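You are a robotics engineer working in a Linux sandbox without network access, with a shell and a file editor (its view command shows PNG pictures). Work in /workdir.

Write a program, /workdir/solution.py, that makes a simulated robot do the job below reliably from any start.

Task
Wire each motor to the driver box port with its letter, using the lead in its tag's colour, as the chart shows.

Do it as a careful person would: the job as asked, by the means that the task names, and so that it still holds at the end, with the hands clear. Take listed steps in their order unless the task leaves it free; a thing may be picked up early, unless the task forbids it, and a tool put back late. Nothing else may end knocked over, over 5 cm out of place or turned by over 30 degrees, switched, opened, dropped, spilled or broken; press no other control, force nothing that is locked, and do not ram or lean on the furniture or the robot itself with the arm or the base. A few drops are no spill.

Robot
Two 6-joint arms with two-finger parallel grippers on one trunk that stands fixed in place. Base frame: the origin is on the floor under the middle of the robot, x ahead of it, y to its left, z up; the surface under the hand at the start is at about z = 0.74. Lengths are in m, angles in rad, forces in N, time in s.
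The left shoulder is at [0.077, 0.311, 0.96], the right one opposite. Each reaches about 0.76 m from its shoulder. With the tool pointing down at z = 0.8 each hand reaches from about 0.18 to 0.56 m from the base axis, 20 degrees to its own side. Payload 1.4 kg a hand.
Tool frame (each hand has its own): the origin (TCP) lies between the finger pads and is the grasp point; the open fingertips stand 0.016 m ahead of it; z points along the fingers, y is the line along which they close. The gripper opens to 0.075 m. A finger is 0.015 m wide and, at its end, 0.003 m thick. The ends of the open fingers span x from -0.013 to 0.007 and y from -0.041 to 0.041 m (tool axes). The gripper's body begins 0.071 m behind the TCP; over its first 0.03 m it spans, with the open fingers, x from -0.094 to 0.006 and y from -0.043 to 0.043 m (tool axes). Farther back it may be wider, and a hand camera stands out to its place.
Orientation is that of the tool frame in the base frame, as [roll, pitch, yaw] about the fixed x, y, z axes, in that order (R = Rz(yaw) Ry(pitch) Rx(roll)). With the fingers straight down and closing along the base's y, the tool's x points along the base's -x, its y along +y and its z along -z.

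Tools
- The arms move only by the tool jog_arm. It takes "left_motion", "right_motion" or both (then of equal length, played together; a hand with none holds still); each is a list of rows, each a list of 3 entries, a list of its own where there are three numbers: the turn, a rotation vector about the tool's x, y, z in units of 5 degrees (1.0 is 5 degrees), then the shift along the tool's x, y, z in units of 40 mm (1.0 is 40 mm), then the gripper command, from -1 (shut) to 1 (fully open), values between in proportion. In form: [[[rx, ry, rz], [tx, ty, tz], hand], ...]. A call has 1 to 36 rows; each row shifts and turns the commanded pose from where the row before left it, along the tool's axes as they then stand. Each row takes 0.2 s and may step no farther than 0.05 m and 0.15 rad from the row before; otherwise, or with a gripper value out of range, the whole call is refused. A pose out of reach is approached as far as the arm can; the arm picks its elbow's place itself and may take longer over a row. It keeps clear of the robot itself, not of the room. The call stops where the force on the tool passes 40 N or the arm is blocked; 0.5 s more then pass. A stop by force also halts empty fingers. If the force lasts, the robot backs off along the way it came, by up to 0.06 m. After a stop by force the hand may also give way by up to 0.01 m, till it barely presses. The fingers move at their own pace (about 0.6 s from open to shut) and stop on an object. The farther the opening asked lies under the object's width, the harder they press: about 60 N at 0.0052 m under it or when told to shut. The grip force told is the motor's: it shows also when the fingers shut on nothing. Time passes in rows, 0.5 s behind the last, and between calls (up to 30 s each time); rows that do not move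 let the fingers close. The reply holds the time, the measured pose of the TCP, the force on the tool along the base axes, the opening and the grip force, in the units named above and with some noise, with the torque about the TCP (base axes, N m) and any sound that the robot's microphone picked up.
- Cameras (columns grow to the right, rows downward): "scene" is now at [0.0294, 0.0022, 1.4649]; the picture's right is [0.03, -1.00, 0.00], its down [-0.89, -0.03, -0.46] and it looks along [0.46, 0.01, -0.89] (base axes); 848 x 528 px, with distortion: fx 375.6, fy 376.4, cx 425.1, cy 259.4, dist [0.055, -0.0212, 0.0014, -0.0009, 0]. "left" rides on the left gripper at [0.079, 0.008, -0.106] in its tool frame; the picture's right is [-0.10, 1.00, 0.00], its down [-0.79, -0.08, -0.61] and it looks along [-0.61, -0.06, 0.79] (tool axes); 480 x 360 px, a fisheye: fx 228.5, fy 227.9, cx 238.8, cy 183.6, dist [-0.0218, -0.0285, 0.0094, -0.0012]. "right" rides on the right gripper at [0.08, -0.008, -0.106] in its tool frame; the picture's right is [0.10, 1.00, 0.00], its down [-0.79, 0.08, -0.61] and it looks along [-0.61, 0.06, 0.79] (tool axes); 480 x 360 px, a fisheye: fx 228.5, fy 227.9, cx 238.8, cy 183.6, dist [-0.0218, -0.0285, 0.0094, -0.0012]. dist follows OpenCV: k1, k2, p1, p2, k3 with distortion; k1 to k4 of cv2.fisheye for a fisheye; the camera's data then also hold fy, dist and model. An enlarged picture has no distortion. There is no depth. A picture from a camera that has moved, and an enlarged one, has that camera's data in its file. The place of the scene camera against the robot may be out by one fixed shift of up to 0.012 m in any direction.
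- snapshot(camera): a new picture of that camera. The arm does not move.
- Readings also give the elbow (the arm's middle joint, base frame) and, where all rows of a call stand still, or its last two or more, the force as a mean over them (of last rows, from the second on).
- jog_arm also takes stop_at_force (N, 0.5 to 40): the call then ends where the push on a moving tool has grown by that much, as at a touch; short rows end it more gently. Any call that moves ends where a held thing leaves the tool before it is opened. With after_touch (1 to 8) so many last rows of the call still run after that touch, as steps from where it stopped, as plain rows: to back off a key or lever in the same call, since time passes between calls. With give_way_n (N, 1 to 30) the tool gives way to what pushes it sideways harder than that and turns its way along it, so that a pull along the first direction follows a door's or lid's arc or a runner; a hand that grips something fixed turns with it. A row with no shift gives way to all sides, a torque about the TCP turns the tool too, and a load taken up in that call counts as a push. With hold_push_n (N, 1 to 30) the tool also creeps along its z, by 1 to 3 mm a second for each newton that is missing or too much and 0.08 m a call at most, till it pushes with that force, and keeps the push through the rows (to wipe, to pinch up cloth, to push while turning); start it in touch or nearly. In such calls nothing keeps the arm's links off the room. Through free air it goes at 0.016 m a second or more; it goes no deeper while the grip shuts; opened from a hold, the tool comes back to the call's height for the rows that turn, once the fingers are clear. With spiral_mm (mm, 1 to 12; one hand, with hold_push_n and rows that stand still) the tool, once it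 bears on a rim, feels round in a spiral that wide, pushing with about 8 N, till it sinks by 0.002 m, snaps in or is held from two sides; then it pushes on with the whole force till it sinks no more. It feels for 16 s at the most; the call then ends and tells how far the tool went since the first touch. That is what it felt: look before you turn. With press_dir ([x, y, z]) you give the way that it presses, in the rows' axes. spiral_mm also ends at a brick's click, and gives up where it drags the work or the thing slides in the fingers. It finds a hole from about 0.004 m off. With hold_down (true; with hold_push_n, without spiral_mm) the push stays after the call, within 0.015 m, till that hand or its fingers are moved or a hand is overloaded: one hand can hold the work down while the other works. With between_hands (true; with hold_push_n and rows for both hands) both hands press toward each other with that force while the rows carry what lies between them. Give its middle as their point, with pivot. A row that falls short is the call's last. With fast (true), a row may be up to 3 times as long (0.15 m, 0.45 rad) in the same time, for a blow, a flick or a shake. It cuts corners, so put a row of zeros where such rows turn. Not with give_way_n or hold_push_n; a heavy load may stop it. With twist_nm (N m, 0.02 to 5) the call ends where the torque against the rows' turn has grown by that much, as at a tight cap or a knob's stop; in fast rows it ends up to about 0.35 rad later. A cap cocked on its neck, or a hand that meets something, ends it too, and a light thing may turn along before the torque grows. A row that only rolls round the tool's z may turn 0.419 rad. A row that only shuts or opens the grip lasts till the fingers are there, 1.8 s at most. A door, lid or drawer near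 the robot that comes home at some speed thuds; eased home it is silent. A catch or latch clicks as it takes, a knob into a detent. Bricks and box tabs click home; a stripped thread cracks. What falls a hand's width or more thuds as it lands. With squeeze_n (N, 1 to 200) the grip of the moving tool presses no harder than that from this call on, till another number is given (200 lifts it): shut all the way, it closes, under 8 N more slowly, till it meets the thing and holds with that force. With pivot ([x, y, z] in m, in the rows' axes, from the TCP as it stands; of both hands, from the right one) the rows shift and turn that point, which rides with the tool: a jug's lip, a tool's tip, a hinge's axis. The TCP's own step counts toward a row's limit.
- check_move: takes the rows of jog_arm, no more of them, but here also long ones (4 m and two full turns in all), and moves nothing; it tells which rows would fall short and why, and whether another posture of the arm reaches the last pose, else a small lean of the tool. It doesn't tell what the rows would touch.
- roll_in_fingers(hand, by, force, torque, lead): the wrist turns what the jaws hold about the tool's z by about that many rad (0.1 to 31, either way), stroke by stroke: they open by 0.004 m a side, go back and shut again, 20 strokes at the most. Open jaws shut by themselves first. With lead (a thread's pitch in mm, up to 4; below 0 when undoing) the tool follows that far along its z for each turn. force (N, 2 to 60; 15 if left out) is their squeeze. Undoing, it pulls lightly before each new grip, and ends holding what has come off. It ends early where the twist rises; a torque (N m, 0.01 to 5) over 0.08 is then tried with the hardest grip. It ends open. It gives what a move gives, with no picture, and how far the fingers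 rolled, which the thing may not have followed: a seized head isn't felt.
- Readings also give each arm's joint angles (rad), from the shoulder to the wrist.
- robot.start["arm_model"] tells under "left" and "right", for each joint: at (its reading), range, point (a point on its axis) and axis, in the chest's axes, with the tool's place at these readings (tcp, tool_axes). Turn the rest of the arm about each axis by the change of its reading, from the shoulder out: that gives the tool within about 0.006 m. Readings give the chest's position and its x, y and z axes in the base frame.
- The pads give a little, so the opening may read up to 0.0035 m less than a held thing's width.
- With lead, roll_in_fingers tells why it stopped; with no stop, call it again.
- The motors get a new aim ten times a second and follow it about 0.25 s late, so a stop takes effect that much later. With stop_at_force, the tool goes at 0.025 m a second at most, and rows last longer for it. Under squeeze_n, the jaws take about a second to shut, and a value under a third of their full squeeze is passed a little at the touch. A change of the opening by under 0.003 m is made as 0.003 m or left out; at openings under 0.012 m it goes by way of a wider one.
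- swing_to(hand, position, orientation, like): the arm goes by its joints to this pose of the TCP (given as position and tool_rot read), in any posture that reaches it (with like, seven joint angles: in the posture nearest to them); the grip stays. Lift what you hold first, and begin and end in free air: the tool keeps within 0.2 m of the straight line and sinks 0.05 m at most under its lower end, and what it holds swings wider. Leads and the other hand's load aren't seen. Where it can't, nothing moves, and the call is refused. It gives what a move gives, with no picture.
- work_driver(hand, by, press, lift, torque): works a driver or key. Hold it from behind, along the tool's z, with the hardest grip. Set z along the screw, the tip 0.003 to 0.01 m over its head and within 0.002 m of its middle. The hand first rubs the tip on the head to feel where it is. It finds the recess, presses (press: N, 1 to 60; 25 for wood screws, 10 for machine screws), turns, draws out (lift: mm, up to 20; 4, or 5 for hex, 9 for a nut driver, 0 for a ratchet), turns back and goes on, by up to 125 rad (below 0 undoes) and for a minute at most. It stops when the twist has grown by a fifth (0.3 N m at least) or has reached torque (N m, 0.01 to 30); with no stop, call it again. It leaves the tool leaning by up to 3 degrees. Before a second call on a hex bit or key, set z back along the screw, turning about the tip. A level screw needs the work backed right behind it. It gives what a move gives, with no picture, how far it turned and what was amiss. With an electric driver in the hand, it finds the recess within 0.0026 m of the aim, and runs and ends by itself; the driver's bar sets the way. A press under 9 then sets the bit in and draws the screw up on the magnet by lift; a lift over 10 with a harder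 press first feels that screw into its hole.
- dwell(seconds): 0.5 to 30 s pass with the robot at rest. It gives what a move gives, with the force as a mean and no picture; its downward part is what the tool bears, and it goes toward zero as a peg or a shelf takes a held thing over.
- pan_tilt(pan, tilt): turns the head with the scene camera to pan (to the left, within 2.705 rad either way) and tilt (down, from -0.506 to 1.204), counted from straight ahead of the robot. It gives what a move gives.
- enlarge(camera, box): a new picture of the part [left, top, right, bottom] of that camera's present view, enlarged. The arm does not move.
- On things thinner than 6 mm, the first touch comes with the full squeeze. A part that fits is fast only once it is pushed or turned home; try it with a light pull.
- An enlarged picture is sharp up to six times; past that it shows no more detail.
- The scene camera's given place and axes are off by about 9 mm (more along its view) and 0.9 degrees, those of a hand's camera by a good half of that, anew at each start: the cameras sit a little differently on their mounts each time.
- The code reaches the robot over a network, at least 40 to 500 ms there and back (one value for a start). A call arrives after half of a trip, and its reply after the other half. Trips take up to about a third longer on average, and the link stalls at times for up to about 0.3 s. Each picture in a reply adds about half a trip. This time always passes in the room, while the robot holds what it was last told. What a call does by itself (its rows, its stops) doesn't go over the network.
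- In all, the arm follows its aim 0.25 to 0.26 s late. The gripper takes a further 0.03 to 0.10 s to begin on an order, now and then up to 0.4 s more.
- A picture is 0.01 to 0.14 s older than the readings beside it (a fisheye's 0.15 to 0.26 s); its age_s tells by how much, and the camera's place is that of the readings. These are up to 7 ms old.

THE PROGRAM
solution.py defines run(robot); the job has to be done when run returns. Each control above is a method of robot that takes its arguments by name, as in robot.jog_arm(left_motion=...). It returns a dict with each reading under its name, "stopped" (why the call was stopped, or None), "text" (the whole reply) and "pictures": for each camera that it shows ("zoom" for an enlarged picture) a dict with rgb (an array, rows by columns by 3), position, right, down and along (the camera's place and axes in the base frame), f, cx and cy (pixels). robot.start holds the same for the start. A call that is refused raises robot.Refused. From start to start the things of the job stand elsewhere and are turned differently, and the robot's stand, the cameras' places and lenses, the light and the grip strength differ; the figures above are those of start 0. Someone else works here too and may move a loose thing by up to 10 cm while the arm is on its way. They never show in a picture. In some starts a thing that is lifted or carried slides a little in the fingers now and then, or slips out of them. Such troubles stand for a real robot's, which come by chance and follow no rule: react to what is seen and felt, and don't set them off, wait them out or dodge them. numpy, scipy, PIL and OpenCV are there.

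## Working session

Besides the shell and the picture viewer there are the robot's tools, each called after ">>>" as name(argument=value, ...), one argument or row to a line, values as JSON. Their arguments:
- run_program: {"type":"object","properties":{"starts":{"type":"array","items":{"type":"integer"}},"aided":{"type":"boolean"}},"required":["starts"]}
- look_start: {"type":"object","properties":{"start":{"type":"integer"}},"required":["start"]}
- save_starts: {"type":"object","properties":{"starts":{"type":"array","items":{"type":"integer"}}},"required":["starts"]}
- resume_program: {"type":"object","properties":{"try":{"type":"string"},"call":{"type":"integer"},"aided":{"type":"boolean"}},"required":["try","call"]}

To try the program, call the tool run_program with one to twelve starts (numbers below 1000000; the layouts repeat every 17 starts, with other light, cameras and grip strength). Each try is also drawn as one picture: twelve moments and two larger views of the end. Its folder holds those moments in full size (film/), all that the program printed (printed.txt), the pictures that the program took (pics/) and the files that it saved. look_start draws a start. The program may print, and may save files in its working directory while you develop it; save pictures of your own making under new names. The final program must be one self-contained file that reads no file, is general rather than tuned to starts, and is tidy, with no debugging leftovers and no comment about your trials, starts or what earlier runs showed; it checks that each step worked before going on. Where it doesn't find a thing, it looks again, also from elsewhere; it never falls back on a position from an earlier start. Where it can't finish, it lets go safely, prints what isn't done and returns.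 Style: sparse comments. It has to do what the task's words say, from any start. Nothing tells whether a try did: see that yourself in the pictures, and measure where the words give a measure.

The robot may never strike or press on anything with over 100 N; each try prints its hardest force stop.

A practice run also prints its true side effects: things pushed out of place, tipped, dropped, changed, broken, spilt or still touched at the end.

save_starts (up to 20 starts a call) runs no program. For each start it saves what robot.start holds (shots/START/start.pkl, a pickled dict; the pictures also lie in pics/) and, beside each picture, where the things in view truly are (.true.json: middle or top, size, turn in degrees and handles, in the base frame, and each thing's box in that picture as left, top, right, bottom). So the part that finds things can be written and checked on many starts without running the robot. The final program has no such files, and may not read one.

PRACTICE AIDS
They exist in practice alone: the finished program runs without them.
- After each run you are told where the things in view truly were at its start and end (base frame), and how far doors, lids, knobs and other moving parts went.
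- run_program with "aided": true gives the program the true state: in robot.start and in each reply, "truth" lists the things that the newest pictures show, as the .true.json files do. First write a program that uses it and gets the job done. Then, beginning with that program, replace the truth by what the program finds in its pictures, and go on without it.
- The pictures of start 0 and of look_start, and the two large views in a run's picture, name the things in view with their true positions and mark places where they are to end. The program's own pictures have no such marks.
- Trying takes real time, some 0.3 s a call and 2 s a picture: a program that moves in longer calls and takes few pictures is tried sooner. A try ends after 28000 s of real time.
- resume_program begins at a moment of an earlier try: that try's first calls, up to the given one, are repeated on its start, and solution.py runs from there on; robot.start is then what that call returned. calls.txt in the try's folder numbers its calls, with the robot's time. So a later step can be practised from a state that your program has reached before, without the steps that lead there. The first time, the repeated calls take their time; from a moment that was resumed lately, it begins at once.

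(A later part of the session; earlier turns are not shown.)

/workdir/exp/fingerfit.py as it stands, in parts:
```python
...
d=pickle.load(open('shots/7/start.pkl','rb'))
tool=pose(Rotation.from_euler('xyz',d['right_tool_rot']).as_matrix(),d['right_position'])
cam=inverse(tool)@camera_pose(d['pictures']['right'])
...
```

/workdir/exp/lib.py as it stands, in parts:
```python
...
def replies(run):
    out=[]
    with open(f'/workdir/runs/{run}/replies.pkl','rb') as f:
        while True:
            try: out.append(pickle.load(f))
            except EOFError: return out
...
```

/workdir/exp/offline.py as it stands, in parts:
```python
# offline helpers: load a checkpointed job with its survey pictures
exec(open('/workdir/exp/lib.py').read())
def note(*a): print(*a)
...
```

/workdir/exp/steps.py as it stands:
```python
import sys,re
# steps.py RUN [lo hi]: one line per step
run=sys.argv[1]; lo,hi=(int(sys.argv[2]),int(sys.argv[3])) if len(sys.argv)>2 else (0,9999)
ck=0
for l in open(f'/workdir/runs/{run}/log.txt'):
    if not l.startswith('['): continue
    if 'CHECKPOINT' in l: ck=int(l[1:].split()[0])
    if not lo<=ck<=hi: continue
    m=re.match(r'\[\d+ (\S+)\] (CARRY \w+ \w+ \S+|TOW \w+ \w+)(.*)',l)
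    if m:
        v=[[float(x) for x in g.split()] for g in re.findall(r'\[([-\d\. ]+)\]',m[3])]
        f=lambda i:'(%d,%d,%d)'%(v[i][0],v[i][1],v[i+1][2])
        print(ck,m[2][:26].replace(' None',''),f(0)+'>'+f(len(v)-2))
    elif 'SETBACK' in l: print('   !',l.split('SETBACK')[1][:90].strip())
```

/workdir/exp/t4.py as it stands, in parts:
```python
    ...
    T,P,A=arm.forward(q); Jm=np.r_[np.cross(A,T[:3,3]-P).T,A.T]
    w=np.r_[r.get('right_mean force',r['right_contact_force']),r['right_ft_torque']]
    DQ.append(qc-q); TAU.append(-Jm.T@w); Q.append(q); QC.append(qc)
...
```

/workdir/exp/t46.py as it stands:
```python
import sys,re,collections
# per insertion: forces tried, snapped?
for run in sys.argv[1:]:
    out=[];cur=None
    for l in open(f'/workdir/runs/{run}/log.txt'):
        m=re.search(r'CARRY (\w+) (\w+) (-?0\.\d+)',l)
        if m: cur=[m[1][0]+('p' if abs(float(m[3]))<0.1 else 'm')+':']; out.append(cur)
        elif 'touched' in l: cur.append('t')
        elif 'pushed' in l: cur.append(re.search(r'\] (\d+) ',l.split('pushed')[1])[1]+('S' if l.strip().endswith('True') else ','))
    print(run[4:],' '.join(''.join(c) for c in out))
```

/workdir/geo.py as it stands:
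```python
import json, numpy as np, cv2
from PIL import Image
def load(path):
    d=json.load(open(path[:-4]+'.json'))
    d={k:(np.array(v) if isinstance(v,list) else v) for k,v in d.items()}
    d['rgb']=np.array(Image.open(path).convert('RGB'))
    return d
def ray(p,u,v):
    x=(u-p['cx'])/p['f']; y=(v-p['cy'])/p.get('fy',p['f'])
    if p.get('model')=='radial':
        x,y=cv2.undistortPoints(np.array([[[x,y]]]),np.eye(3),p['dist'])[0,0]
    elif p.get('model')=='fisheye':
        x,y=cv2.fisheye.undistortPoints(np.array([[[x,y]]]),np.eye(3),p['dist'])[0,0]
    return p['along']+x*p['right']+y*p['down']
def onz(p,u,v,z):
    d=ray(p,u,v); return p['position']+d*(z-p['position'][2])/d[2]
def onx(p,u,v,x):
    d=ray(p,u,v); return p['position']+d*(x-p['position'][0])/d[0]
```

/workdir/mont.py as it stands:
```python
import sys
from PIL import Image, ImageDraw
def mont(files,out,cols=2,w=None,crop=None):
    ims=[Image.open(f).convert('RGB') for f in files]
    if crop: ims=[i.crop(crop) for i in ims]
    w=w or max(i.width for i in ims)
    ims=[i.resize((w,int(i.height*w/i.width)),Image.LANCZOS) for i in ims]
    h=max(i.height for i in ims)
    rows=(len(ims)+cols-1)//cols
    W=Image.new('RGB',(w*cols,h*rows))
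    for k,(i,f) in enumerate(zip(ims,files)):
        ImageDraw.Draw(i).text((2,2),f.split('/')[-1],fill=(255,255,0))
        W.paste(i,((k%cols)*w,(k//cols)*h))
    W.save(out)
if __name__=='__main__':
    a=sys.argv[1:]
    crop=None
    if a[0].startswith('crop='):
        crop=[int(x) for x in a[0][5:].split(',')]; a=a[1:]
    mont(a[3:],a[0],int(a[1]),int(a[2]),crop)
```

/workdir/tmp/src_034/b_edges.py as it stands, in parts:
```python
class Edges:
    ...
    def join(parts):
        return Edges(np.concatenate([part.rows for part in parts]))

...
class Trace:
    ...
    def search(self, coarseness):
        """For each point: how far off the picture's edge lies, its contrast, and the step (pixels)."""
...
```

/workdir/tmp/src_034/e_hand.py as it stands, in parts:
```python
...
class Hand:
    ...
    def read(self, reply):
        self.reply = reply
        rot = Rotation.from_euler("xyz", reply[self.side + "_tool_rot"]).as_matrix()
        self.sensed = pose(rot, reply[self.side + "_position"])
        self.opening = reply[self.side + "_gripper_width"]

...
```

>>> run_program(
  starts=[612,613,614,615,616,617,619,620,621,623,624,626],
  aided=true,
)

```text
start 612: the program ran to its end; ended at 502 s after 432 calls; force stops 0; side effects: none; picture: runs/039_start612/film.png
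truly, at the start (base frame, m): red lead middle [0.499, -0.289, 0.743]; red plug middle [0.603, -0.268, 0.746], turned -101.0 degrees; red plug middle [0.591, -0.327, 0.746], turned -101.0 degrees; yellow lead middle [0.294, 0.44, 0.743]; yellow plug middle [0.398, 0.441, 0.746], turned -106.0 degrees; yellow plug middle [0.381, 0.383, 0.746], turned -106.0 degrees; green lead middle [0.346, -0.424, 0.743]; green plug middle [0.449, -0.434, 0.746], turned -79.0 degrees; green plug middle [0.437, -0.376, 0.746], turned -79.0 degrees; blue lead middle [0.473, 0.343, 0.743]; blue plug middle [0.576, 0.326, 0.746], turned -116.0 degrees
truly, at the end (base frame, m): red lead middle [0.362, 0.116, 0.759]; red plug middle [0.447, 0.22, 0.776], turned -90.0 degrees; red plug middle [0.447, 0.019, 0.776], turned -91.0 degrees; yellow lead middle [0.35, 0.099, 0.759]; yellow plug middle [0.447, 0.142, 0.776], turned -90.0 degrees; yellow plug middle [0.447, 0.057, 0.776], turned -90.0 degrees; green lead middle [0.35, -0.099, 0.759]; green plug middle [0.447, -0.142, 0.776], turned -91.0 degrees; green plug middle [0.446, -0.057, 0.776], turned -90.0 degrees; blue lead middle [0.362, -0.12, 0.758]; blue plug middle [0.447, -0.22, 0.776], turned -90.0 degrees; blue plug middle [0.447, -0.019, 0.776], turned -90.0 degrees
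scrambled red
scrambled blue

start 613: the program ran to its end; ended at 1293 s after 1242 calls; force stops 0; side effects: none; picture: runs/039_start613/film.png
truly, at the start (base frame, m): red lead middle [0.463, -0.404, 0.743]; red plug middle [0.54, -0.335, 0.746], turned -65.0 degrees; red plug middle [0.565, -0.389, 0.746], turned -65.0 degrees; yellow lead middle [0.264, 0.36, 0.742]; yellow plug middle [0.356, 0.408, 0.746], turned -79.0 degrees; yellow plug middle [0.367, 0.349, 0.746], turned -79.0 degrees; green lead middle [0.306, -0.51, 0.743]; green plug middle [0.409, -0.5, 0.746], turned -68.0 degrees; green plug middle [0.386, -0.444, 0.747], turned -68.0 degrees; blue lead middle [0.46, 0.27, 0.743]; blue plug middle [0.564, 0.264, 0.746], turned -76.0 degrees; blue plug middle [0.55, 0.322, 0.746], turned -76.0 degrees
truly, at the end (base frame, m): red lead middle [0.384, 0.037, 0.77]; red plug middle [0.446, 0.167, 0.776], turned -82.0 degrees; red plug middle [0.447, -0.032, 0.776], turned -88.0 degrees; yellow lead middle [0.35, 0.049, 0.76]; yellow plug middle [0.447, 0.092, 0.776], turned -90.0 degrees; yellow plug middle [0.447, 0.007, 0.776], turned -90.0 degrees; green lead middle [0.256, -0.146, 0.675]; green plug middle [0.329, -0.061, 0.75], turned -47.0 degrees; green plug middle [0.253, -0.14, 0.516], turned 86.0 degrees; blue lead middle [0.362, -0.17, 0.759]; blue plug middle [0.447, -0.27, 0.776], turned -90.0 degrees; blue plug middle [0.447, -0.069, 0.776], turned -90.0 degrees
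scrambled red
scrambled blue
Trying again: the green lead is out of sight or reach
Trying again: the green lead is out of sight or reach
Trying again: the green lead is out of sight or reach
Trying again: the green lead is out of sight or reach
Trying again: the green lead is out of sight or reach
Trying again: the green lead is out of sight or reach
Trying again: the green lead is out of sight or reach
Trying again: the yellow plug did not go into its socket
Trying again: the fingers missed the green cable
Trying again: the fingers missed the green cable
Trying again: the fingers missed the green cable
Trying again: the fingers missed the green cable
Trying again: the fingers missed the green cable
Trying again: the fingers missed the green cable
Trying again: the fingers missed the green cable
Trying again: the fingers missed the green cable
Trying again: the fingers missed the green cable
Trying again: the fingers missed the green cable
Trying again: the fingers missed the green cable
Trying again: the fingers missed the green cable
Trying again: the fingers missed the green cable
Trying again: the fingers missed the green cable
Trying again: the fingers missed the green cable
Trying again: the fingers missed the green cable
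Trying again: the fingers missed the green cable
Trying again: the fingers missed the green cable
Trying again: the fingers missed the green cable
Not done: motor Z is not wired to port Z with the green lead.

start 614: the program ran to its end; ended at 616 s after 430 calls; force stops 0; side effects: none; picture: runs/039_start614/film.png
truly, at the start (base frame, m): red lead middle [0.566, -0.311, 0.743]; red plug middle [0.669, -0.287, 0.746], turned -127.0 degrees; red plug middle [0.632, -0.335, 0.746], turned -127.0 degrees; yellow lead middle [0.421, 0.391, 0.743]; yellow plug middle [0.522, 0.414, 0.746], turned -94.0 degrees; yellow plug middle [0.518, 0.354, 0.746], turned -94.0 degrees; green lead middle [0.365, -0.513, 0.743]; green plug middle [0.463, -0.478, 0.746], turned -53.0 degrees; green plug middle [0.427, -0.43, 0.746], turned -53.0 degrees; blue lead middle [0.398, 0.274, 0.743]; blue plug middle [0.497, 0.245, 0.746], turned -89.0 degrees; blue plug middle [0.497, 0.305, 0.746], turned -89.0 degrees
truly, at the end (base frame, m): red lead middle [0.367, 0.056, 0.758]; red plug middle [0.447, 0.17, 0.776], turned -90.0 degrees; red plug middle [0.447, -0.031, 0.776], turned -91.0 degrees; yellow lead middle [0.35, 0.05, 0.759]; yellow plug middle [0.447, 0.092, 0.776], turned -90.0 degrees; yellow plug middle [0.447, 0.007, 0.776], turned -90.0 degrees; green lead middle [0.35, -0.148, 0.759]; green plug middle [0.447, -0.192, 0.776], turned -90.0 degrees; green plug middle [0.447, -0.107, 0.776], turned -90.0 degrees; blue lead middle [0.36, -0.174, 0.759]; blue plug middle [0.447, -0.27, 0.776], turned -90.0 degrees; blue plug middle [0.446, -0.071, 0.776], turned -83.0 degrees
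scrambled red
scrambled blue

start 615: the program ran to its end; ended at 465 s after 403 calls; force stops 0; side effects: none; picture: runs/039_start615/film.png
truly, at the start (base frame, m): red lead middle [0.491, -0.382, 0.743]; red plug middle [0.597, -0.38, 0.746], turned -109.0 degrees; red plug middle [0.577, -0.437, 0.746], turned -109.0 degrees; yellow lead middle [0.421, 0.331, 0.743]; yellow plug middle [0.517, 0.37, 0.746], turned -85.0 degrees; yellow plug middle [0.522, 0.31, 0.746], turned -85.0 degrees; green lead middle [0.406, -0.524, 0.743]; green plug middle [0.508, -0.537, 0.746], turned -81.0 degrees; green plug middle [0.498, -0.478, 0.746], turned -81.0 degrees; blue lead middle [0.562, 0.197, 0.743]; blue plug middle [0.623, 0.11, 0.746], turned -120.0 degrees; blue plug middle [0.654, 0.161, 0.746], turned -120.0 degrees
truly, at the end (base frame, m): red lead middle [0.412, 0.017, 0.759]; red plug middle [0.497, 0.12, 0.776], turned -90.0 degrees; red plug middle [0.497, -0.081, 0.776], turned -92.0 degrees; yellow lead middle [0.4, 0.001, 0.759]; yellow plug middle [0.497, 0.042, 0.776], turned -90.0 degrees; yellow plug middle [0.497, -0.043, 0.776], turned -90.0 degrees; green lead middle [0.4, -0.198, 0.759]; green plug middle [0.496, -0.242, 0.776], turned -90.0 degrees; green plug middle [0.497, -0.157, 0.776], turned -90.0 degrees; blue lead middle [0.413, -0.214, 0.759]; blue plug middle [0.497, -0.32, 0.776], turned -90.0 degrees; blue plug middle [0.497, -0.119, 0.776], turned -90.0 degrees
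scrambled red
scrambled blue

start 616: the program ran to its end; ended at 496 s after 408 calls; force stops 0; side effects: none; picture: runs/039_start616/film.png
truly, at the start (base frame, m): red lead middle [0.578, -0.357, 0.743]; red plug middle [0.673, -0.317, 0.746], turned -84.0 degrees; red plug middle [0.68, -0.377, 0.746], turned -84.0 degrees; yellow lead middle [0.272, 0.385, 0.743]; yellow plug middle [0.372, 0.414, 0.746], turned -91.0 degrees; yellow plug middle [0.371, 0.354, 0.746], turned -91.0 degrees; green lead middle [0.404, -0.54, 0.743]; green plug middle [0.507, -0.535, 0.746], turned -70.0 degrees; green plug middle [0.487, -0.478, 0.746], turned -70.0 degrees; blue lead middle [0.43, 0.307, 0.743]; blue plug middle [0.512, 0.249, 0.746], turned -114.0 degrees; blue plug middle [0.536, 0.304, 0.746], turned -114.0 degrees; wiring chart middle [0.663, -0.057, 0.873], turned -91.0 degrees
truly, at the end (base frame, m): red lead middle [0.362, 0.069, 0.758]; red plug middle [0.447, 0.17, 0.776], turned -90.0 degrees; red plug middle [0.447, -0.031, 0.776], turned -90.0 degrees; yellow lead middle [0.35, 0.049, 0.759]; yellow plug middle [0.447, 0.092, 0.776], turned -90.0 degrees; yellow plug middle [0.447, 0.007, 0.776], turned -90.0 degrees; green lead middle [0.35, -0.15, 0.759]; green plug middle [0.447, -0.192, 0.776], turned -90.0 degrees; green plug middle [0.447, -0.107, 0.776], turned -90.0 degrees; blue lead middle [0.362, -0.172, 0.758]; blue plug middle [0.447, -0.27, 0.776], turned -90.0 degrees; blue plug middle [0.447, -0.069, 0.776], turned -90.0 degrees
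scrambled red
scrambled blue

start 617: the program ran to its end; ended at 573 s after 439 calls; force stops 0; side effects: none; picture: runs/039_start617/film.png
truly, at the start (base frame, m): red lead middle [0.615, -0.292, 0.743]; red plug middle [0.705, -0.337, 0.746], turned -104.0 degrees; yellow lead middle [0.446, 0.443, 0.743]; yellow plug middle [0.537, 0.492, 0.746], turned -79.0 degrees; yellow plug middle [0.549, 0.433, 0.746], turned -79.0 degrees; green lead middle [0.342, -0.455, 0.743]; green plug middle [0.443, -0.43, 0.746], turned -59.0 degrees; green plug middle [0.412, -0.379, 0.746], turned -59.0 degrees; blue lead middle [0.61, 0.38, 0.743]; blue plug middle [0.681, 0.306, 0.746], turned -121.0 degrees; blue plug middle [0.712, 0.358, 0.746], turned -121.0 degrees
truly, at the end (base frame, m): red lead middle [0.412, 0.116, 0.759]; red plug middle [0.497, 0.22, 0.776], turned -90.0 degrees; red plug middle [0.497, 0.019, 0.776], turned -91.0 degrees; yellow lead middle [0.4, 0.101, 0.759]; yellow plug middle [0.497, 0.142, 0.776], turned -90.0 degrees; yellow plug middle [0.497, 0.057, 0.776], turned -90.0 degrees; green lead middle [0.4, -0.099, 0.759]; green plug middle [0.497, -0.142, 0.776], turned -90.0 degrees; green plug middle [0.497, -0.057, 0.776], turned -90.0 degrees; blue lead middle [0.412, -0.121, 0.759]; blue plug middle [0.497, -0.22, 0.776], turned -90.0 degrees; blue plug middle [0.497, -0.019, 0.776], turned -90.0 degrees
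scrambled red
scrambled blue

start 619: the program ran to its end; ended at 594 s after 481 calls; force stops 0; side effects: none; picture: runs/039_start619/film.png
truly, at the start (base frame, m): red lead middle [0.573, -0.321, 0.743]; red plug middle [0.676, -0.314, 0.746], turned -103.0 degrees; red plug middle [0.663, -0.373, 0.746], turned -103.0 degrees; yellow lead middle [0.412, 0.503, 0.743]; yellow plug middle [0.512, 0.474, 0.746], turned -123.0 degrees; yellow plug middle [0.479, 0.424, 0.746], turned -123.0 degrees; green lead middle [0.424, -0.5, 0.743]; green plug middle [0.524, -0.474, 0.746], turned -59.0 degrees; green plug middle [0.493, -0.423, 0.746], turned -59.0 degrees; blue lead middle [0.58, 0.343, 0.743]; blue plug middle [0.677, 0.308, 0.746], turned -93.0 degrees; blue plug middle [0.681, 0.368, 0.746], turned -93.0 degrees
truly, at the end (base frame, m): red lead middle [0.412, 0.119, 0.76]; red plug middle [0.497, 0.22, 0.776], turned -90.0 degrees; red plug middle [0.497, 0.019, 0.776], turned -90.0 degrees; yellow lead middle [0.399, 0.097, 0.759]; yellow plug middle [0.495, 0.142, 0.776], turned -90.0 degrees; yellow plug middle [0.497, 0.057, 0.776], turned -90.0 degrees; green lead middle [0.4, -0.099, 0.759]; green plug middle [0.497, -0.142, 0.776], turned -90.0 degrees; green plug middle [0.497, -0.057, 0.776], turned -90.0 degrees; blue lead middle [0.412, -0.12, 0.759]; blue plug middle [0.497, -0.22, 0.776], turned -90.0 degrees; blue plug middle [0.497, -0.019, 0.776], turned -90.0 degrees
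scrambled red
scrambled blue

start 620: the program ran to its end; ended at 658 s after 513 calls; force stops 0; side effects: none; picture: runs/039_start620/film.png
truly, at the start (base frame, m): red lead middle [0.395, -0.217, 0.743]; red plug middle [0.493, -0.183, 0.746], turned -87.0 degrees; red plug middle [0.496, -0.243, 0.746], turned -87.0 degrees; yellow lead middle [0.443, 0.468, 0.743]; yellow plug middle [0.512, 0.545, 0.746], turned -59.0 degrees; yellow plug middle [0.544, 0.494, 0.746], turned -59.0 degrees; green lead middle [0.357, -0.35, 0.743]; green plug middle [0.452, -0.389, 0.746], turned -95.0 degrees; green plug middle [0.458, -0.329, 0.746], turned -95.0 degrees; blue lead middle [0.583, 0.383, 0.743]; blue plug middle [0.689, 0.382, 0.746], turned -69.0 degrees; blue plug middle [0.667, 0.438, 0.746], turned -69.0 degrees
truly, at the end (base frame, m): red lead middle [0.362, 0.218, 0.759]; red plug middle [0.447, 0.32, 0.776], turned -89.0 degrees; red plug middle [0.447, 0.119, 0.776], turned -90.0 degrees; yellow lead middle [0.35, 0.2, 0.758]; yellow plug middle [0.447, 0.242, 0.776], turned -90.0 degrees; yellow plug middle [0.446, 0.157, 0.775], turned -90.0 degrees; green lead middle [0.36, -0.001, 0.764]; green plug middle [0.447, -0.042, 0.776], turned 90.0 degrees; green plug middle [0.447, 0.043, 0.776], turned 90.0 degrees; blue lead middle [0.362, -0.018, 0.759]; blue plug middle [0.447, -0.12, 0.776], turned -90.0 degrees; blue plug middle [0.447, 0.08, 0.776], turned -88.0 degrees
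scrambled red
scrambled blue
Trying again: the fingers do not get around the green plug

start 621: the program ran to its end; ended at 550 s after 443 calls; force stops 0; side effects: none; picture: runs/039_start621/film.png
truly, at the start (base frame, m): red lead middle [0.594, -0.165, 0.743]; red plug middle [0.686, -0.107, 0.746], turned -100.0 degrees; red plug middle [0.676, -0.166, 0.746], turned -100.0 degrees; yellow lead middle [0.316, 0.508, 0.742]; yellow plug middle [0.419, 0.515, 0.746], turned -104.0 degrees; yellow plug middle [0.405, 0.456, 0.746], turned -104.0 degrees; green lead middle [0.397, -0.348, 0.743]; green plug middle [0.5, -0.341, 0.746], turned -70.0 degrees; green plug middle [0.479, -0.285, 0.746], turned -70.0 degrees; blue lead middle [0.411, 0.404, 0.743]; blue plug middle [0.514, 0.403, 0.746], turned -74.0 degrees; blue plug middle [0.497, 0.461, 0.746], turned -74.0 degrees
truly, at the end (base frame, m): red lead middle [0.416, 0.208, 0.759]; red plug middle [0.497, 0.32, 0.776], turned -90.0 degrees; red plug middle [0.497, 0.119, 0.776], turned -91.0 degrees; yellow lead middle [0.4, 0.199, 0.759]; yellow plug middle [0.496, 0.242, 0.776], turned -90.0 degrees; yellow plug middle [0.497, 0.157, 0.776], turned -90.0 degrees; green lead middle [0.4, 0.001, 0.759]; green plug middle [0.497, -0.042, 0.776], turned -90.0 degrees; green plug middle [0.497, 0.043, 0.776], turned -90.0 degrees; blue lead middle [0.412, -0.02, 0.759]; blue plug middle [0.497, -0.12, 0.776], turned -90.0 degrees; blue plug middle [0.497, 0.081, 0.776], turned -90.0 degrees
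scrambled red
scrambled blue

start 623: the program ran to its end; ended at 651 s after 555 calls; force stops 0; side effects: none; picture: runs/039_start623/film.png
truly, at the start (base frame, m): red lead middle [0.496, -0.357, 0.743]; red plug middle [0.578, -0.304, 0.746], turned -64.0 degrees; red plug middle [0.604, -0.358, 0.746], turned -64.0 degrees; yellow lead middle [0.351, 0.483, 0.743]; yellow plug middle [0.455, 0.479, 0.746], turned -109.0 degrees; yellow plug middle [0.436, 0.423, 0.746], turned -109.0 degrees; green lead middle [0.349, -0.415, 0.743]; green plug middle [0.444, -0.456, 0.746], turned -96.0 degrees; green plug middle [0.45, -0.396, 0.746], turned -96.0 degrees; blue lead middle [0.421, 0.322, 0.743]; blue plug middle [0.525, 0.316, 0.746], turned -76.0 degrees; blue plug middle [0.511, 0.375, 0.746], turned -76.0 degrees
truly, at the end (base frame, m): red lead middle [0.363, 0.124, 0.759]; red plug middle [0.447, 0.22, 0.776], turned -89.0 degrees; red plug middle [0.447, 0.019, 0.776], turned -91.0 degrees; yellow lead middle [0.35, 0.1, 0.759]; yellow plug middle [0.447, 0.142, 0.776], turned -90.0 degrees; yellow plug middle [0.447, 0.057, 0.776], turned -90.0 degrees; green lead middle [0.35, -0.099, 0.759]; green plug middle [0.447, -0.142, 0.776], turned -90.0 degrees; green plug middle [0.447, -0.057, 0.776], turned -90.0 degrees; blue lead middle [0.362, -0.119, 0.761]; blue plug middle [0.447, -0.019, 0.776], turned 90.0 degrees; blue plug middle [0.447, -0.22, 0.776], turned 90.0 degrees
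scrambled red
scrambled blue
Trying again: the blue plug is no longer between the fingers
Trying again: the blue plug is no longer between the fingers
Trying again: the fingers missed the blue cable
Trying again: the fingers do not get around the blue plug
Trying again: the fingers do not get around the blue plug

start 624: the program ran to its end; ended at 559 s after 414 calls; force stops 0; side effects: none; picture: runs/039_start624/film.png
truly, at the start (base frame, m): red lead middle [0.491, -0.299, 0.743]; red plug middle [0.596, -0.307, 0.746], turned -116.0 degrees; red plug middle [0.57, -0.361, 0.746], turned -116.0 degrees; yellow lead middle [0.277, 0.458, 0.743]; yellow plug middle [0.38, 0.455, 0.746], turned -109.0 degrees; yellow plug middle [0.361, 0.398, 0.746], turned -109.0 degrees; green lead middle [0.32, -0.417, 0.743]; green plug middle [0.399, -0.483, 0.746], turned -113.0 degrees; green plug middle [0.422, -0.428, 0.746], turned -113.0 degrees; blue lead middle [0.581, 0.28, 0.743]; blue plug middle [0.675, 0.236, 0.746], turned -98.0 degrees; blue plug middle [0.683, 0.296, 0.746], turned -98.0 degrees
truly, at the end (base frame, m): red lead middle [0.363, 0.115, 0.758]; red plug middle [0.447, 0.22, 0.776], turned -90.0 degrees; red plug middle [0.447, 0.019, 0.776], turned -90.0 degrees; yellow lead middle [0.35, 0.101, 0.759]; yellow plug middle [0.447, 0.142, 0.776], turned -90.0 degrees; yellow plug middle [0.446, 0.057, 0.776], turned -90.0 degrees; green lead middle [0.35, -0.1, 0.759]; green plug middle [0.447, -0.142, 0.776], turned -90.0 degrees; green plug middle [0.447, -0.057, 0.776], turned -90.0 degrees; blue lead middle [0.362, -0.12, 0.759]; blue plug middle [0.447, -0.22, 0.776], turned -90.0 degrees; blue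 plug middle [0.447, -0.019, 0.776], turned -90.0 degrees
scrambled red
scrambled blue

start 626: the program ran to its end; ended at 513 s after 456 calls; force stops 0; side effects: none; picture: runs/039_start626/film.png
truly, at the start (base frame, m): red lead middle [0.467, -0.358, 0.743]; red plug middle [0.544, -0.335, 0.746], turned -62.0 degrees; red plug middle [0.572, -0.388, 0.746], turned -62.0 degrees; yellow lead middle [0.449, 0.45, 0.743]; yellow plug middle [0.552, 0.44, 0.746], turned -113.0 degrees; yellow plug middle [0.529, 0.384, 0.746], turned -113.0 degrees; green lead middle [0.318, -0.424, 0.743]; green plug middle [0.421, -0.431, 0.746], turned -77.0 degrees; green plug middle [0.407, -0.372, 0.747], turned -77.0 degrees; blue lead middle [0.585, 0.286, 0.743]; blue plug middle [0.687, 0.269, 0.746], turned -83.0 degrees; blue plug middle [0.679, 0.329, 0.746], turned -83.0 degrees
truly, at the end (base frame, m): red lead middle [0.367, 0.132, 0.758]; red plug middle [0.447, 0.22, 0.776], turned -90.0 degrees; red plug middle [0.447, 0.019, 0.776], turned -91.0 degrees; yellow lead middle [0.35, 0.1, 0.759]; yellow plug middle [0.447, 0.142, 0.776], turned -90.0 degrees; yellow plug middle [0.447, 0.057, 0.776], turned -90.0 degrees; green lead middle [0.35, -0.098, 0.759]; green plug middle [0.447, -0.142, 0.776], turned -91.0 degrees; green plug middle [0.447, -0.057, 0.776], turned -90.0 degrees; blue lead middle [0.362, -0.12, 0.759]; blue plug middle [0.447, -0.22, 0.776], turned -90.0 degrees; blue plug middle [0.447, -0.019, 0.776], turned -90.0 degrees
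scrambled red
scrambled blue
```

```bash
cd /workdir && cp tmp/final_034.py solution.py
python3 exp/t46.py 039_start620 039_start623 039_start619 039_start614 039_start613; for s in 613 620 623; do echo == $s; python3 exp/steps.py 039_start$s | cut -c1-110 | head -16; done; grep "short yellow" runs/039_start619/log.txt | cut -c1-100; grep -A22 "CARRY yellow left 0.142" runs/039_start619/log.txt | grep "TRUE" | tail -2 | cut -c1-150;  grep "pushed\|pulled" runs/039_start619/log.txt | sed -n '9,14p'
```

```text
start620 rp:t11S bp:t11S bm:t11S rm:t11S yp:t11S ym:t11S gp: gp:t11S gm:t11S
start623 rp:t11,15S bp: bp: bp: bp: bp:t11,15S bm:t11S rm:t11S yp:t11,15S ym:t11S gp:t11S gm:t11S
start619 rp:t11,15S bp:t11,15S bm:t11S rm:t11S yp:t11,15S ym:t11S gp:t11S gm:t11S
start614 rp:t11,15S bp:t11S bm:t11,15S rm:t11S yp:t11,15S ym:t11S gp:t11S gm:t11S
start613 rp:t11S bp:t11S bm:t11S rm:t11S yp:t11,ttt11,t11,t yp:t11,15S ym:t11,15S
== 613
0 TOW red right (-59,-355,-117)>(-77,-437,-95)
0 TOW blue left (-59,291,133)>(-155,403,97)
43 TOW green right (-188,-506,177)>(-197,-555,-173)
57 CARRY red right (15,-295,61)>(-80,66,45)
79 CARRY red right 0.019 (-46,-204,-48)>(-58,19,0)
   ! the green lead is out of sight or reach
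148 TOW green left (-211,49,122)>(-164,66,99)
189 TOW green left (-207,63,132)>(-161,80,111)
215 TOW green left (-192,76,128)>(-184,125,118)
   ! the green lead is out of sight or reach
   ! the green lead is out of sight or reach
   ! the green lead is out of sight or reach
   ! the green lead is out of sight or reach
   ! the green lead is out of sight or reach
   ! the green lead is out of sight or reach
454 CARRY blue left (-6,333,-19)>(-80,-46,-45)
== 620
0 TOW red right (-131,-325,113)>(-164,-445,145)
0 TOW blue left (68,299,-150)>(-56,342,-162)
42 TOW green right (-111,-415,169)>(-120,-522,-141)
56 TOW green right (-129,-488,169)>(-120,-537,-165)
70 TOW green right (-108,-527,-165)>(-83,-569,-138)
84 TOW green right (-89,-629,179)>(-158,-573,147)
98 CARRY red right (-105,-417,79)>(-80,66,45)
115 CARRY red left 0.019 (-46,-177,-34)>(-58,19,0)
155 TOW yellow left (-44,316,-166)>(-144,458,141)
169 CARRY blue left (-33,353,-25)>(-80,223,-25)
186 CARRY blue left (-79,223,-37)>(-65,-46,-45)
204 CARRY blue left -0.019 (-52,206,45)>(-58,-19,0)
240 CARRY blue right -0.22 (-27,-56,7)>(-58,-220,0)
275 CARRY red left 0.22 (-49,90,13)>(-58,220,0)
313 CARRY yellow left 0.057 (-12,403,-25)>(-58,57,0)
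345 CARRY yellow left 0.142000 (-109,257,64)>(-58,142,0)
== 623
0 TOW red right (-26,-339,-149)>(-96,-354,-146)
0 TOW blue left (-105,324,-115)>(-111,486,-165)
43 TOW green right (-170,-433,130)>(-207,-524,155)
57 CARRY red right (35,-292,28)>(-80,66,45)
74 CARRY red right 0.019 (-71,-156,-25)>(-58,19,0)
108 TOW yellow left (-157,522,-159)>(-148,571,-175)
122 CARRY blue left (-7,376,-42)>(-80,246,-25)
142 CARRY blue left (-76,258,-37)>(-80,-56,-45)
161 CARRY blue left -0.019 (-51,114,33)>(-58,-19,0)
   ! the blue plug is no longer between the fingers
174 CARRY blue left -0.019 (-51,113,33)>(-58,-19,0)
   ! the blue plug is no longer between the fingers
187 TOW blue left (-173,29,160)>(-182,78,137)
   ! the fingers missed the blue cable
202 CARRY blue left -0.019 (-47,95,13)>(-58,-19,0)
   ! the fingers do not get around the blue plug
[399 508s] short yellow 0.14200000000000002 [-1.7  0.2 -0. ] [-0.2  0.1  1.3] 0.7450980392156863
[439 550s] short yellow 0.14200000000000002 [-1.7  0.2 -0. ] [-0.7  0.5  1. ] 0.7450980392156863
[481 593s] short yellow 0.14200000000000002 [-1.7  0.3 -0. ] [-0.5  0.1  1.1] 0.7647058823529411
[386 492s]   near [-13.3  -0.2   0.8] [-13.3  -0.3   0.7] [-0.1 -0.3  0.3] TRUE [483. 142. 776.] -89.0 90
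[388 493s]   near [-12.6  -0.6   0. ] [-12.6  -0.6   0. ] [-0.1 -0.1  0. ] TRUE [484. 141. 776.] -90.0 90
[288 381s]   pushed [-2.9  0.   1.4] 11 None TRUE [ 497. -220.  776.] -90.0 90 True
[289 382s]   pulled [-4.1  0.7  0.9]
[320 416s]   pushed [-2.2  1.3  1.5] 11 None TRUE [497. 220. 776.] -90.0 91 True
[321 417s]   pulled [-3.1  0.6  0.8]
[357 456s]   pushed [-1.3 -2.5  0.5] 11 None TRUE [495.  57. 776.] -91.0 90 False
[358 457s]   pulled [-2.7 -3.3 -0.2]
```

```bash
cd /workdir && grep "^\[\(389\|39[0-9]\) " runs/039_start619/log.txt | cut -c1-130 | grep -v "offset\| rig "; python3 - <<'E'
import re,glob,numpy as np,collections
# last head-camera measure of each plug, and the truth after the push
S=[];Y=[]
for f in glob.glob('/workdir/runs/03[2389]_start*/log.txt'):
    last={}
    for l in open(f):
        m=re.search(r'short (\w+) (\S+) \[(.*?)\] \[(.*?)\]',l)
        if m: last.setdefault((m[1],m[2]),[]).append((float(m[3].split()[0]),float(m[4].split()[2])))
    for k,v in last.items():
        v=np.array(v); S+=list(v[:,0]); Y+=list(v[:,1])
        if v[:,0].min()<-1.0 or np.abs(v[:,1]).max()>4: print(f[14:26],k[0],k[1][:6],' '.join('%.1f/%.0f'%tuple(x) for x in v))
print(len(S),np.percentile(S,[0.5,2,10,50,90,99]),np.percentile(np.abs(Y),[50,90,98,99.5]))
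E
grep -n "short" src/f_bench.py
```

```text
[390 494s]   near [-12.    0.2   0.3] [-12.    0.2   0.3] [-0.1 -0.1  0. ] TRUE [485. 142. 776.] -90.0 90
[391 496s]   touched [-7.2  0.7  0.1] TRUE [489. 143. 776.] -90.0 89
[392 500s]    SAYS ['heard: snap']
[392 500s]   pushed [-1.  -0.3  0.6] 11 None TRUE [496. 142. 776.] -90.0 90 True
[393 502s]   pulled [-2.8 -2.2  0. ]
[399 508s] short yellow 0.14200000000000002 [-1.7  0.2 -0. ] [-0.2  0.1  1.3] 0.7450980392156863
[399 508s] CHECKPOINT 399 
[399 508s] plug green [-113.2 -401.8    6.2] [-0.4  2.8 51.5] 0.93 0.89
[399 508s] plug green [ -48.3 -567.4    6.2] [0.2 0.4 0.4] 0.93 0.88
032_start333 red 0.019 -1.6/-2 -1.7/-1 -1.8/-1 -1.8/-1 -1.8/-1 -2.4/6
038_start517 red 0.22 -2.1/3
038_start517 red 0.019 -1.5/-9 -1.4/-10 -1.4/-10 -1.5/-11 -1.6/-10 -1.6/-10 -1.7/-10 -1.6/-10 -2.6/-2 -1.7/0
039_start624 yellow 0.057 -1.4/1 -1.5/1 -1.5/1 -1.5/1
039_start619 yellow 0.1420 -1.7/1 -1.7/1 -1.7/1
039_start620 yellow 0.057 -1.7/3 -1.7/2 -1.7/2 -1.8/2 -1.8/2
29 [-2.572 -2.488 -1.86  -1.7   -1.48  -1.4  ] [ 2.    10.24  10.588 10.672]
100:            home = [y for y in taken if self.shortfall(lead.colour, y) < (2.0 if y in lead.snapped else 1.4) * MM]
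122:    def shortfall(self, colour, y):
123:        """How far a plug that sits in its socket stands short of home."""
129:        if (inverse(seat) @ fit.frame)[0, 3] < -1.4 * MM: note('short', colour, y, show(inverse(seat) @ fit.frame), fit.share)  #D
```

```bash
cd /workdir && cat > exp/t48.py <<'E'
# t48.py run:ck[:L|R] ... -> the survey pictures (one half) before those checkpoints
import sys,glob,subprocess
from PIL import Image,ImageDraw
ims=[]
for a in sys.argv[1:]:
    run,cks,half=a.split(':')
    for n in cks.split(','):
        f=f'/workdir/runs/{run}/p/{int(n)-(half=="L"):04d}_scene.jpg'; im=Image.open(f)
        im=im.crop((150,120,848,527) if half=='L' else (0,120,698,527)).resize((400,233)); ImageDraw.Draw(im).text((3,3),f'{run[9:]} {n}',fill='yellow'); ims.append(im)
W=Image.new('RGB',(1600,233*((len(ims)+3)//4)))
for k,i in enumerate(ims): W.paste(i,(k%4*400,k//4*233))
W.save('/workdir/tmp/a.png')
E
ls runs/039_start620/ck runs/039_start623/ck runs/039_start613/ck | tr '\n' ' ' | sed 's/.pkl//g' | cut -c1-700; python3 exp/t48.py 039_start613:43,57,79,114:R 039_start620:42,56,70,84,98,115:R 039_start623:108,122,142,161,187,202:L
```

```text
runs/039_start613/ck: 1001 1017 1033 1049 1065 1081 1097 1113 1129 113 1145 1161 1177 1194 1210 1226 1242 148 189 215 244 279 314 349 384 419 43 454 503 520 537 569 57 605 639 79 802 839 881 917 938 959 980  runs/039_start620/ck: 115 155 169 186 204 240 275 313 345 388 415 42 464 513 56 70 84 98  runs/039_start623/ck: 108 122 142 161 174 187 202 229 256 274 329 368 406 43 446 482 519 555 57 74 Traceback (most recent call last):
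  File "/workdir/exp/t48.py", line 8, in <module>
    f=f'/workdir/runs/{run}/p/{int(n)-(half=="L"):04d}_scene.jpg'; im=Image.open(f)
                                                                      ~~~~~~~~~~^^^
    fp = builtins.open(filename, "rb")
FileNotFoundError: [Errno 2] No such file or directory: '/workdir/runs/039_start613/p/0114_scene.jpg'
```

View /workdir/tmp/a.png

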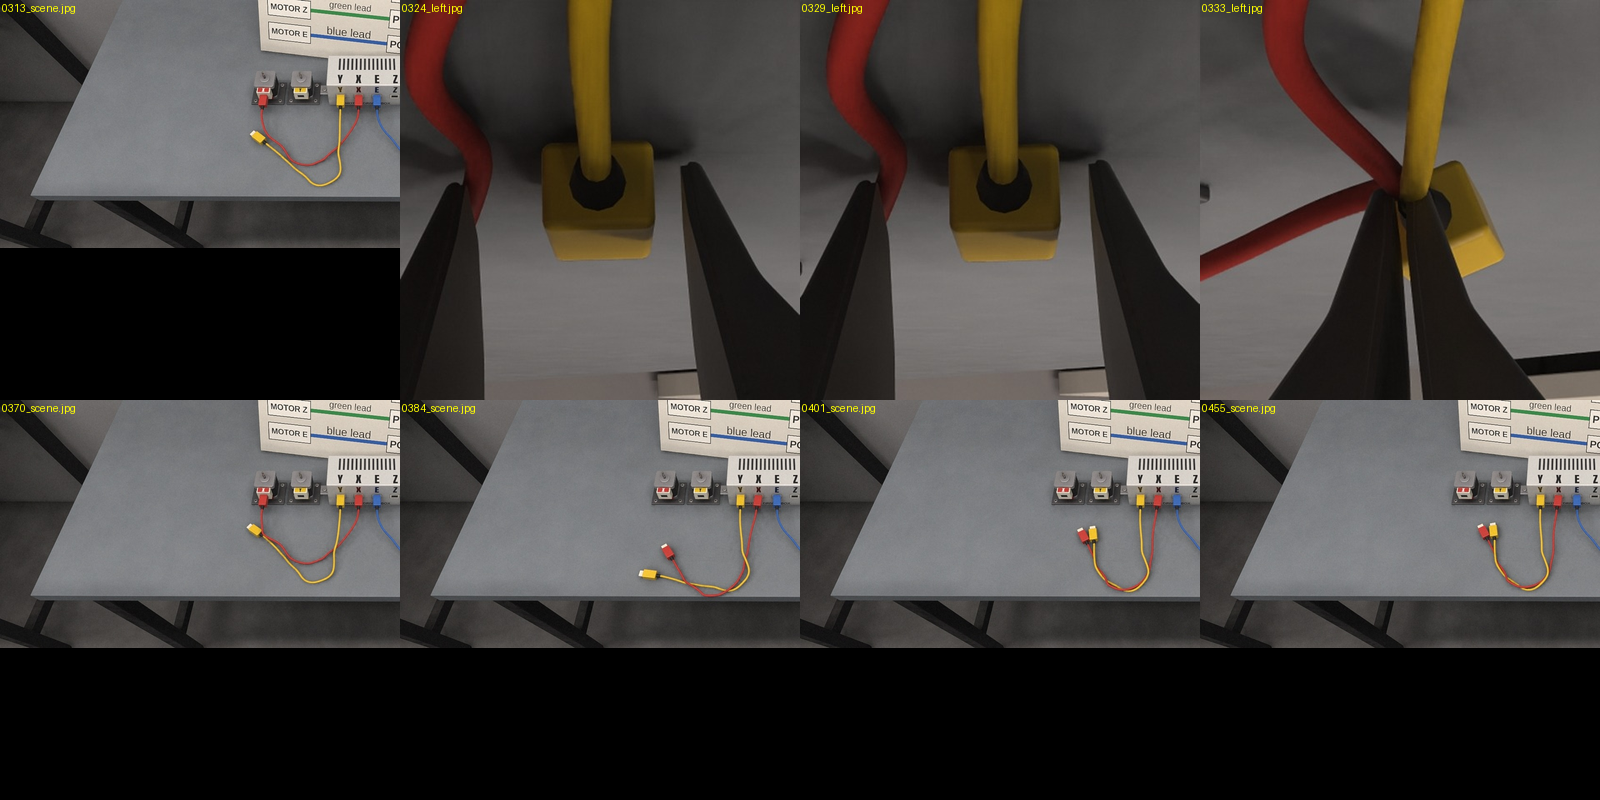

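```bash
cd /workdir && python3 exp/t48.py 039_start613:43,57,79,113:R 039_start620:42,56,70,84,98,115:R 039_start623:108,122,142,161,187,202:L && echo done
```

```text
done
```

View /workdir/tmp/a.png

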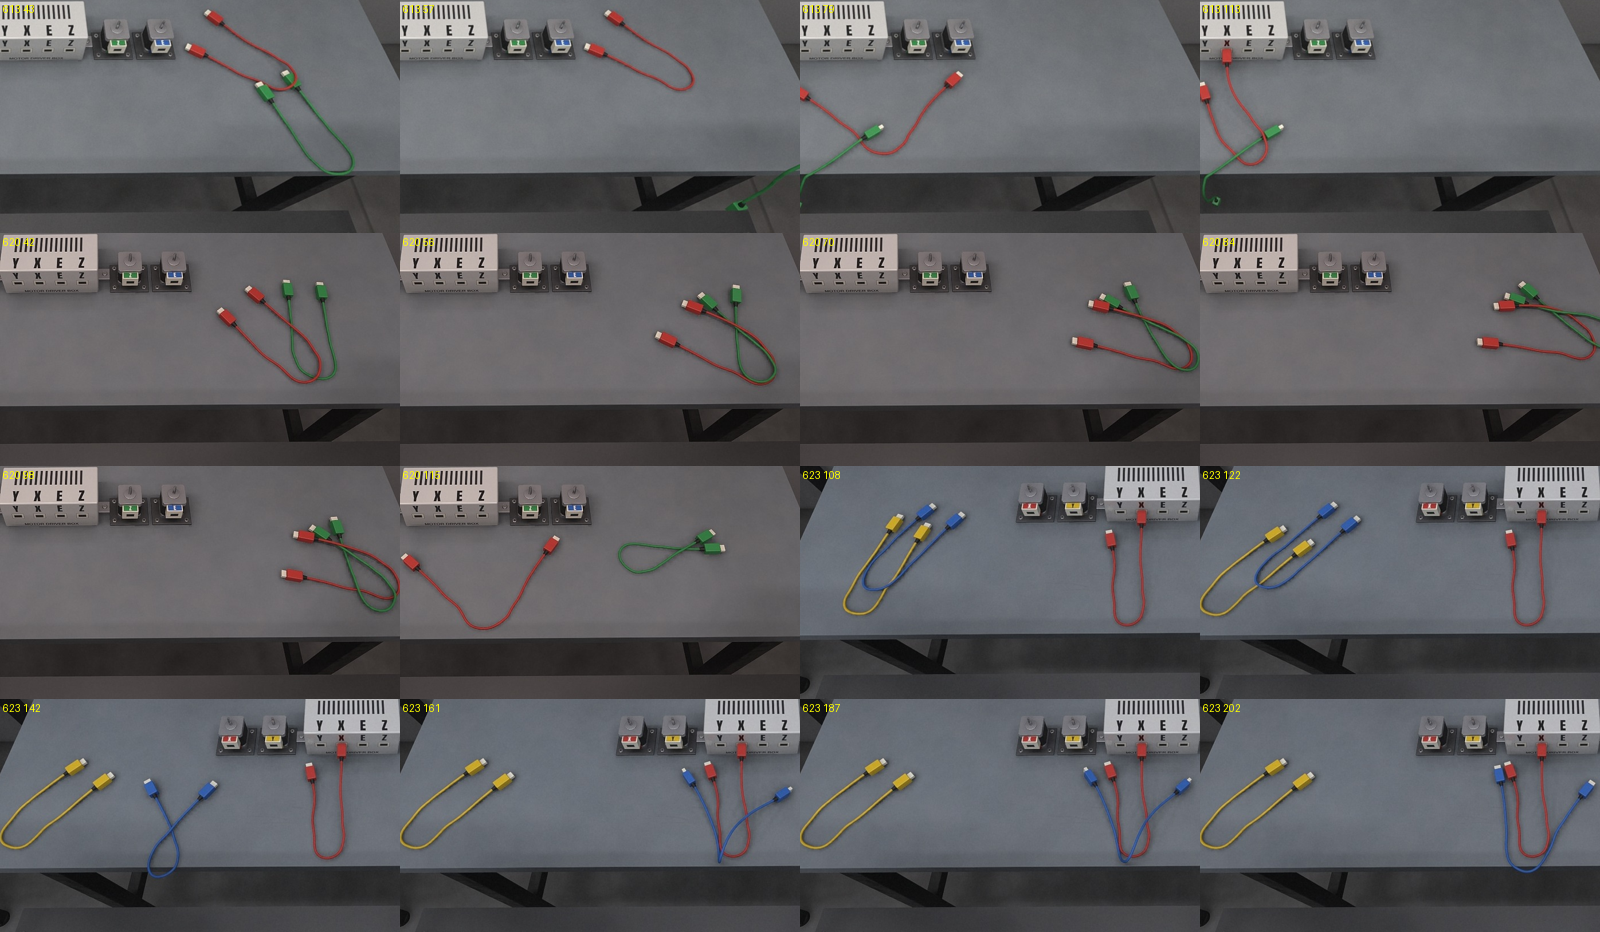

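```bash
cd /workdir && R=runs/039_start613; sed -n '/^\[43 /,/^\[6[0-9] /p' $R/log.txt | cut -c1-200 | grep -v "\] plug " | head -8; python3 - <<'E'
exec(open('/workdir/exp/lib.py').read())
for n,name,kw,r,aims in replies('039_start613'):
    if 46<=n<=57 and name!='enlarge': print(n,name,len(kw.get('right_motion',[])),np.round(np.array(r['right_position'])*1000),np.round(np.degrees(r['right_tool_rot'])),r['right_gripper_width'],r['right_contact_force'],r.get('stopped'))
E
ls $R/p | awk -F_ '$1>=43 && $1<=68' | tr '\n' ' '; P=$R/p; python3 mont.py tmp/a.png 4 400 $(ls $P/* | awk -F/ '{split($NF,a,"_"); if (a[1]>=44 && a[1]<=68 && a[2]!="scene.jpg") print}' | head -4)
```

```text
[43 66s] CHECKPOINT 43 
[45 66s] TOW green right [-188.8 -506.    16. ] [180.   15.  177.2] [-188.2 -525.1   60.2] [-169.8    4.8 -176.3] [-197.4 -555.    19. ] [ 180.    15.  -173.9]
[47 73s]  cable [  6.4 -15.4   2. ]
[51 80s]  gripped 0.001 [-3.1 -1.2 -0.9] [ 0.3 -0.3 -0.2]
[57 86s] CHECKPOINT 57 
[58 86s] CARRY red right None [  15.6 -295.6    6.5] [ 0.  0. 61.] [  15.6 -295.6   55. ] [ 0.  0. 61.] [ -19.1 -295.6   55. ] [ 0.  0. 61.] [-100.  -295.6   55. ] [ 0.  0. 61.] [ -80.  -125.6   55. ]
[60 93s]  seen [-13.   -5.4  -0.5] [-3.9  2.6  2. ] 1.00 0.93
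46 jog_arm 7 [ 277. -552.  795.] [179.  19. 175.] 0.0322 [0.4, -0.2, 3.8] None
48 jog_arm 3 [ 283. -562.  774.] [178.  19. 175.] 0.0322 [-1.7, 1.1, 3.3] None
49 jog_arm 11 [ 282. -565.  759.] [178.  19. 175.] 0.0319 [-0.6, 1.2, 9.9] None
50 jog_arm 1 [ 282. -565.  760.] [178.  19. 175.] 0.032 [0.2, 1.9, 4.4] None
51 jog_arm 1 [ 283. -567.  760.] [179.  19. 175.] 0.001 [-0.6, 0.6, 3.9] None
52 jog_arm 7 [ 266. -599.  762.] [ 179.   19. -176.] 0.0 [-2.2, 2.0, 1.1] None
53 jog_arm 1 [ 267. -599.  762.] [ 179.   19. -176.] 0.028 [-1.4, 2.1, 0.7] None
54 jog_arm 4 [ 259. -597.  801.] [ 178.   18. -176.] 0.028 [0.3, 0.1, -1.7] None
55 jog_arm 7 [ 197. -521.  998.] [178.  20. 178.] 0.028 [0.5, 0.6, -2.1] None
0043_scene.jpg 0047_right.jpg 0056_scene.jpg 0057_scene.jpg 0060_right.jpg 0062_right.jpg 0065_right.jpg 
```

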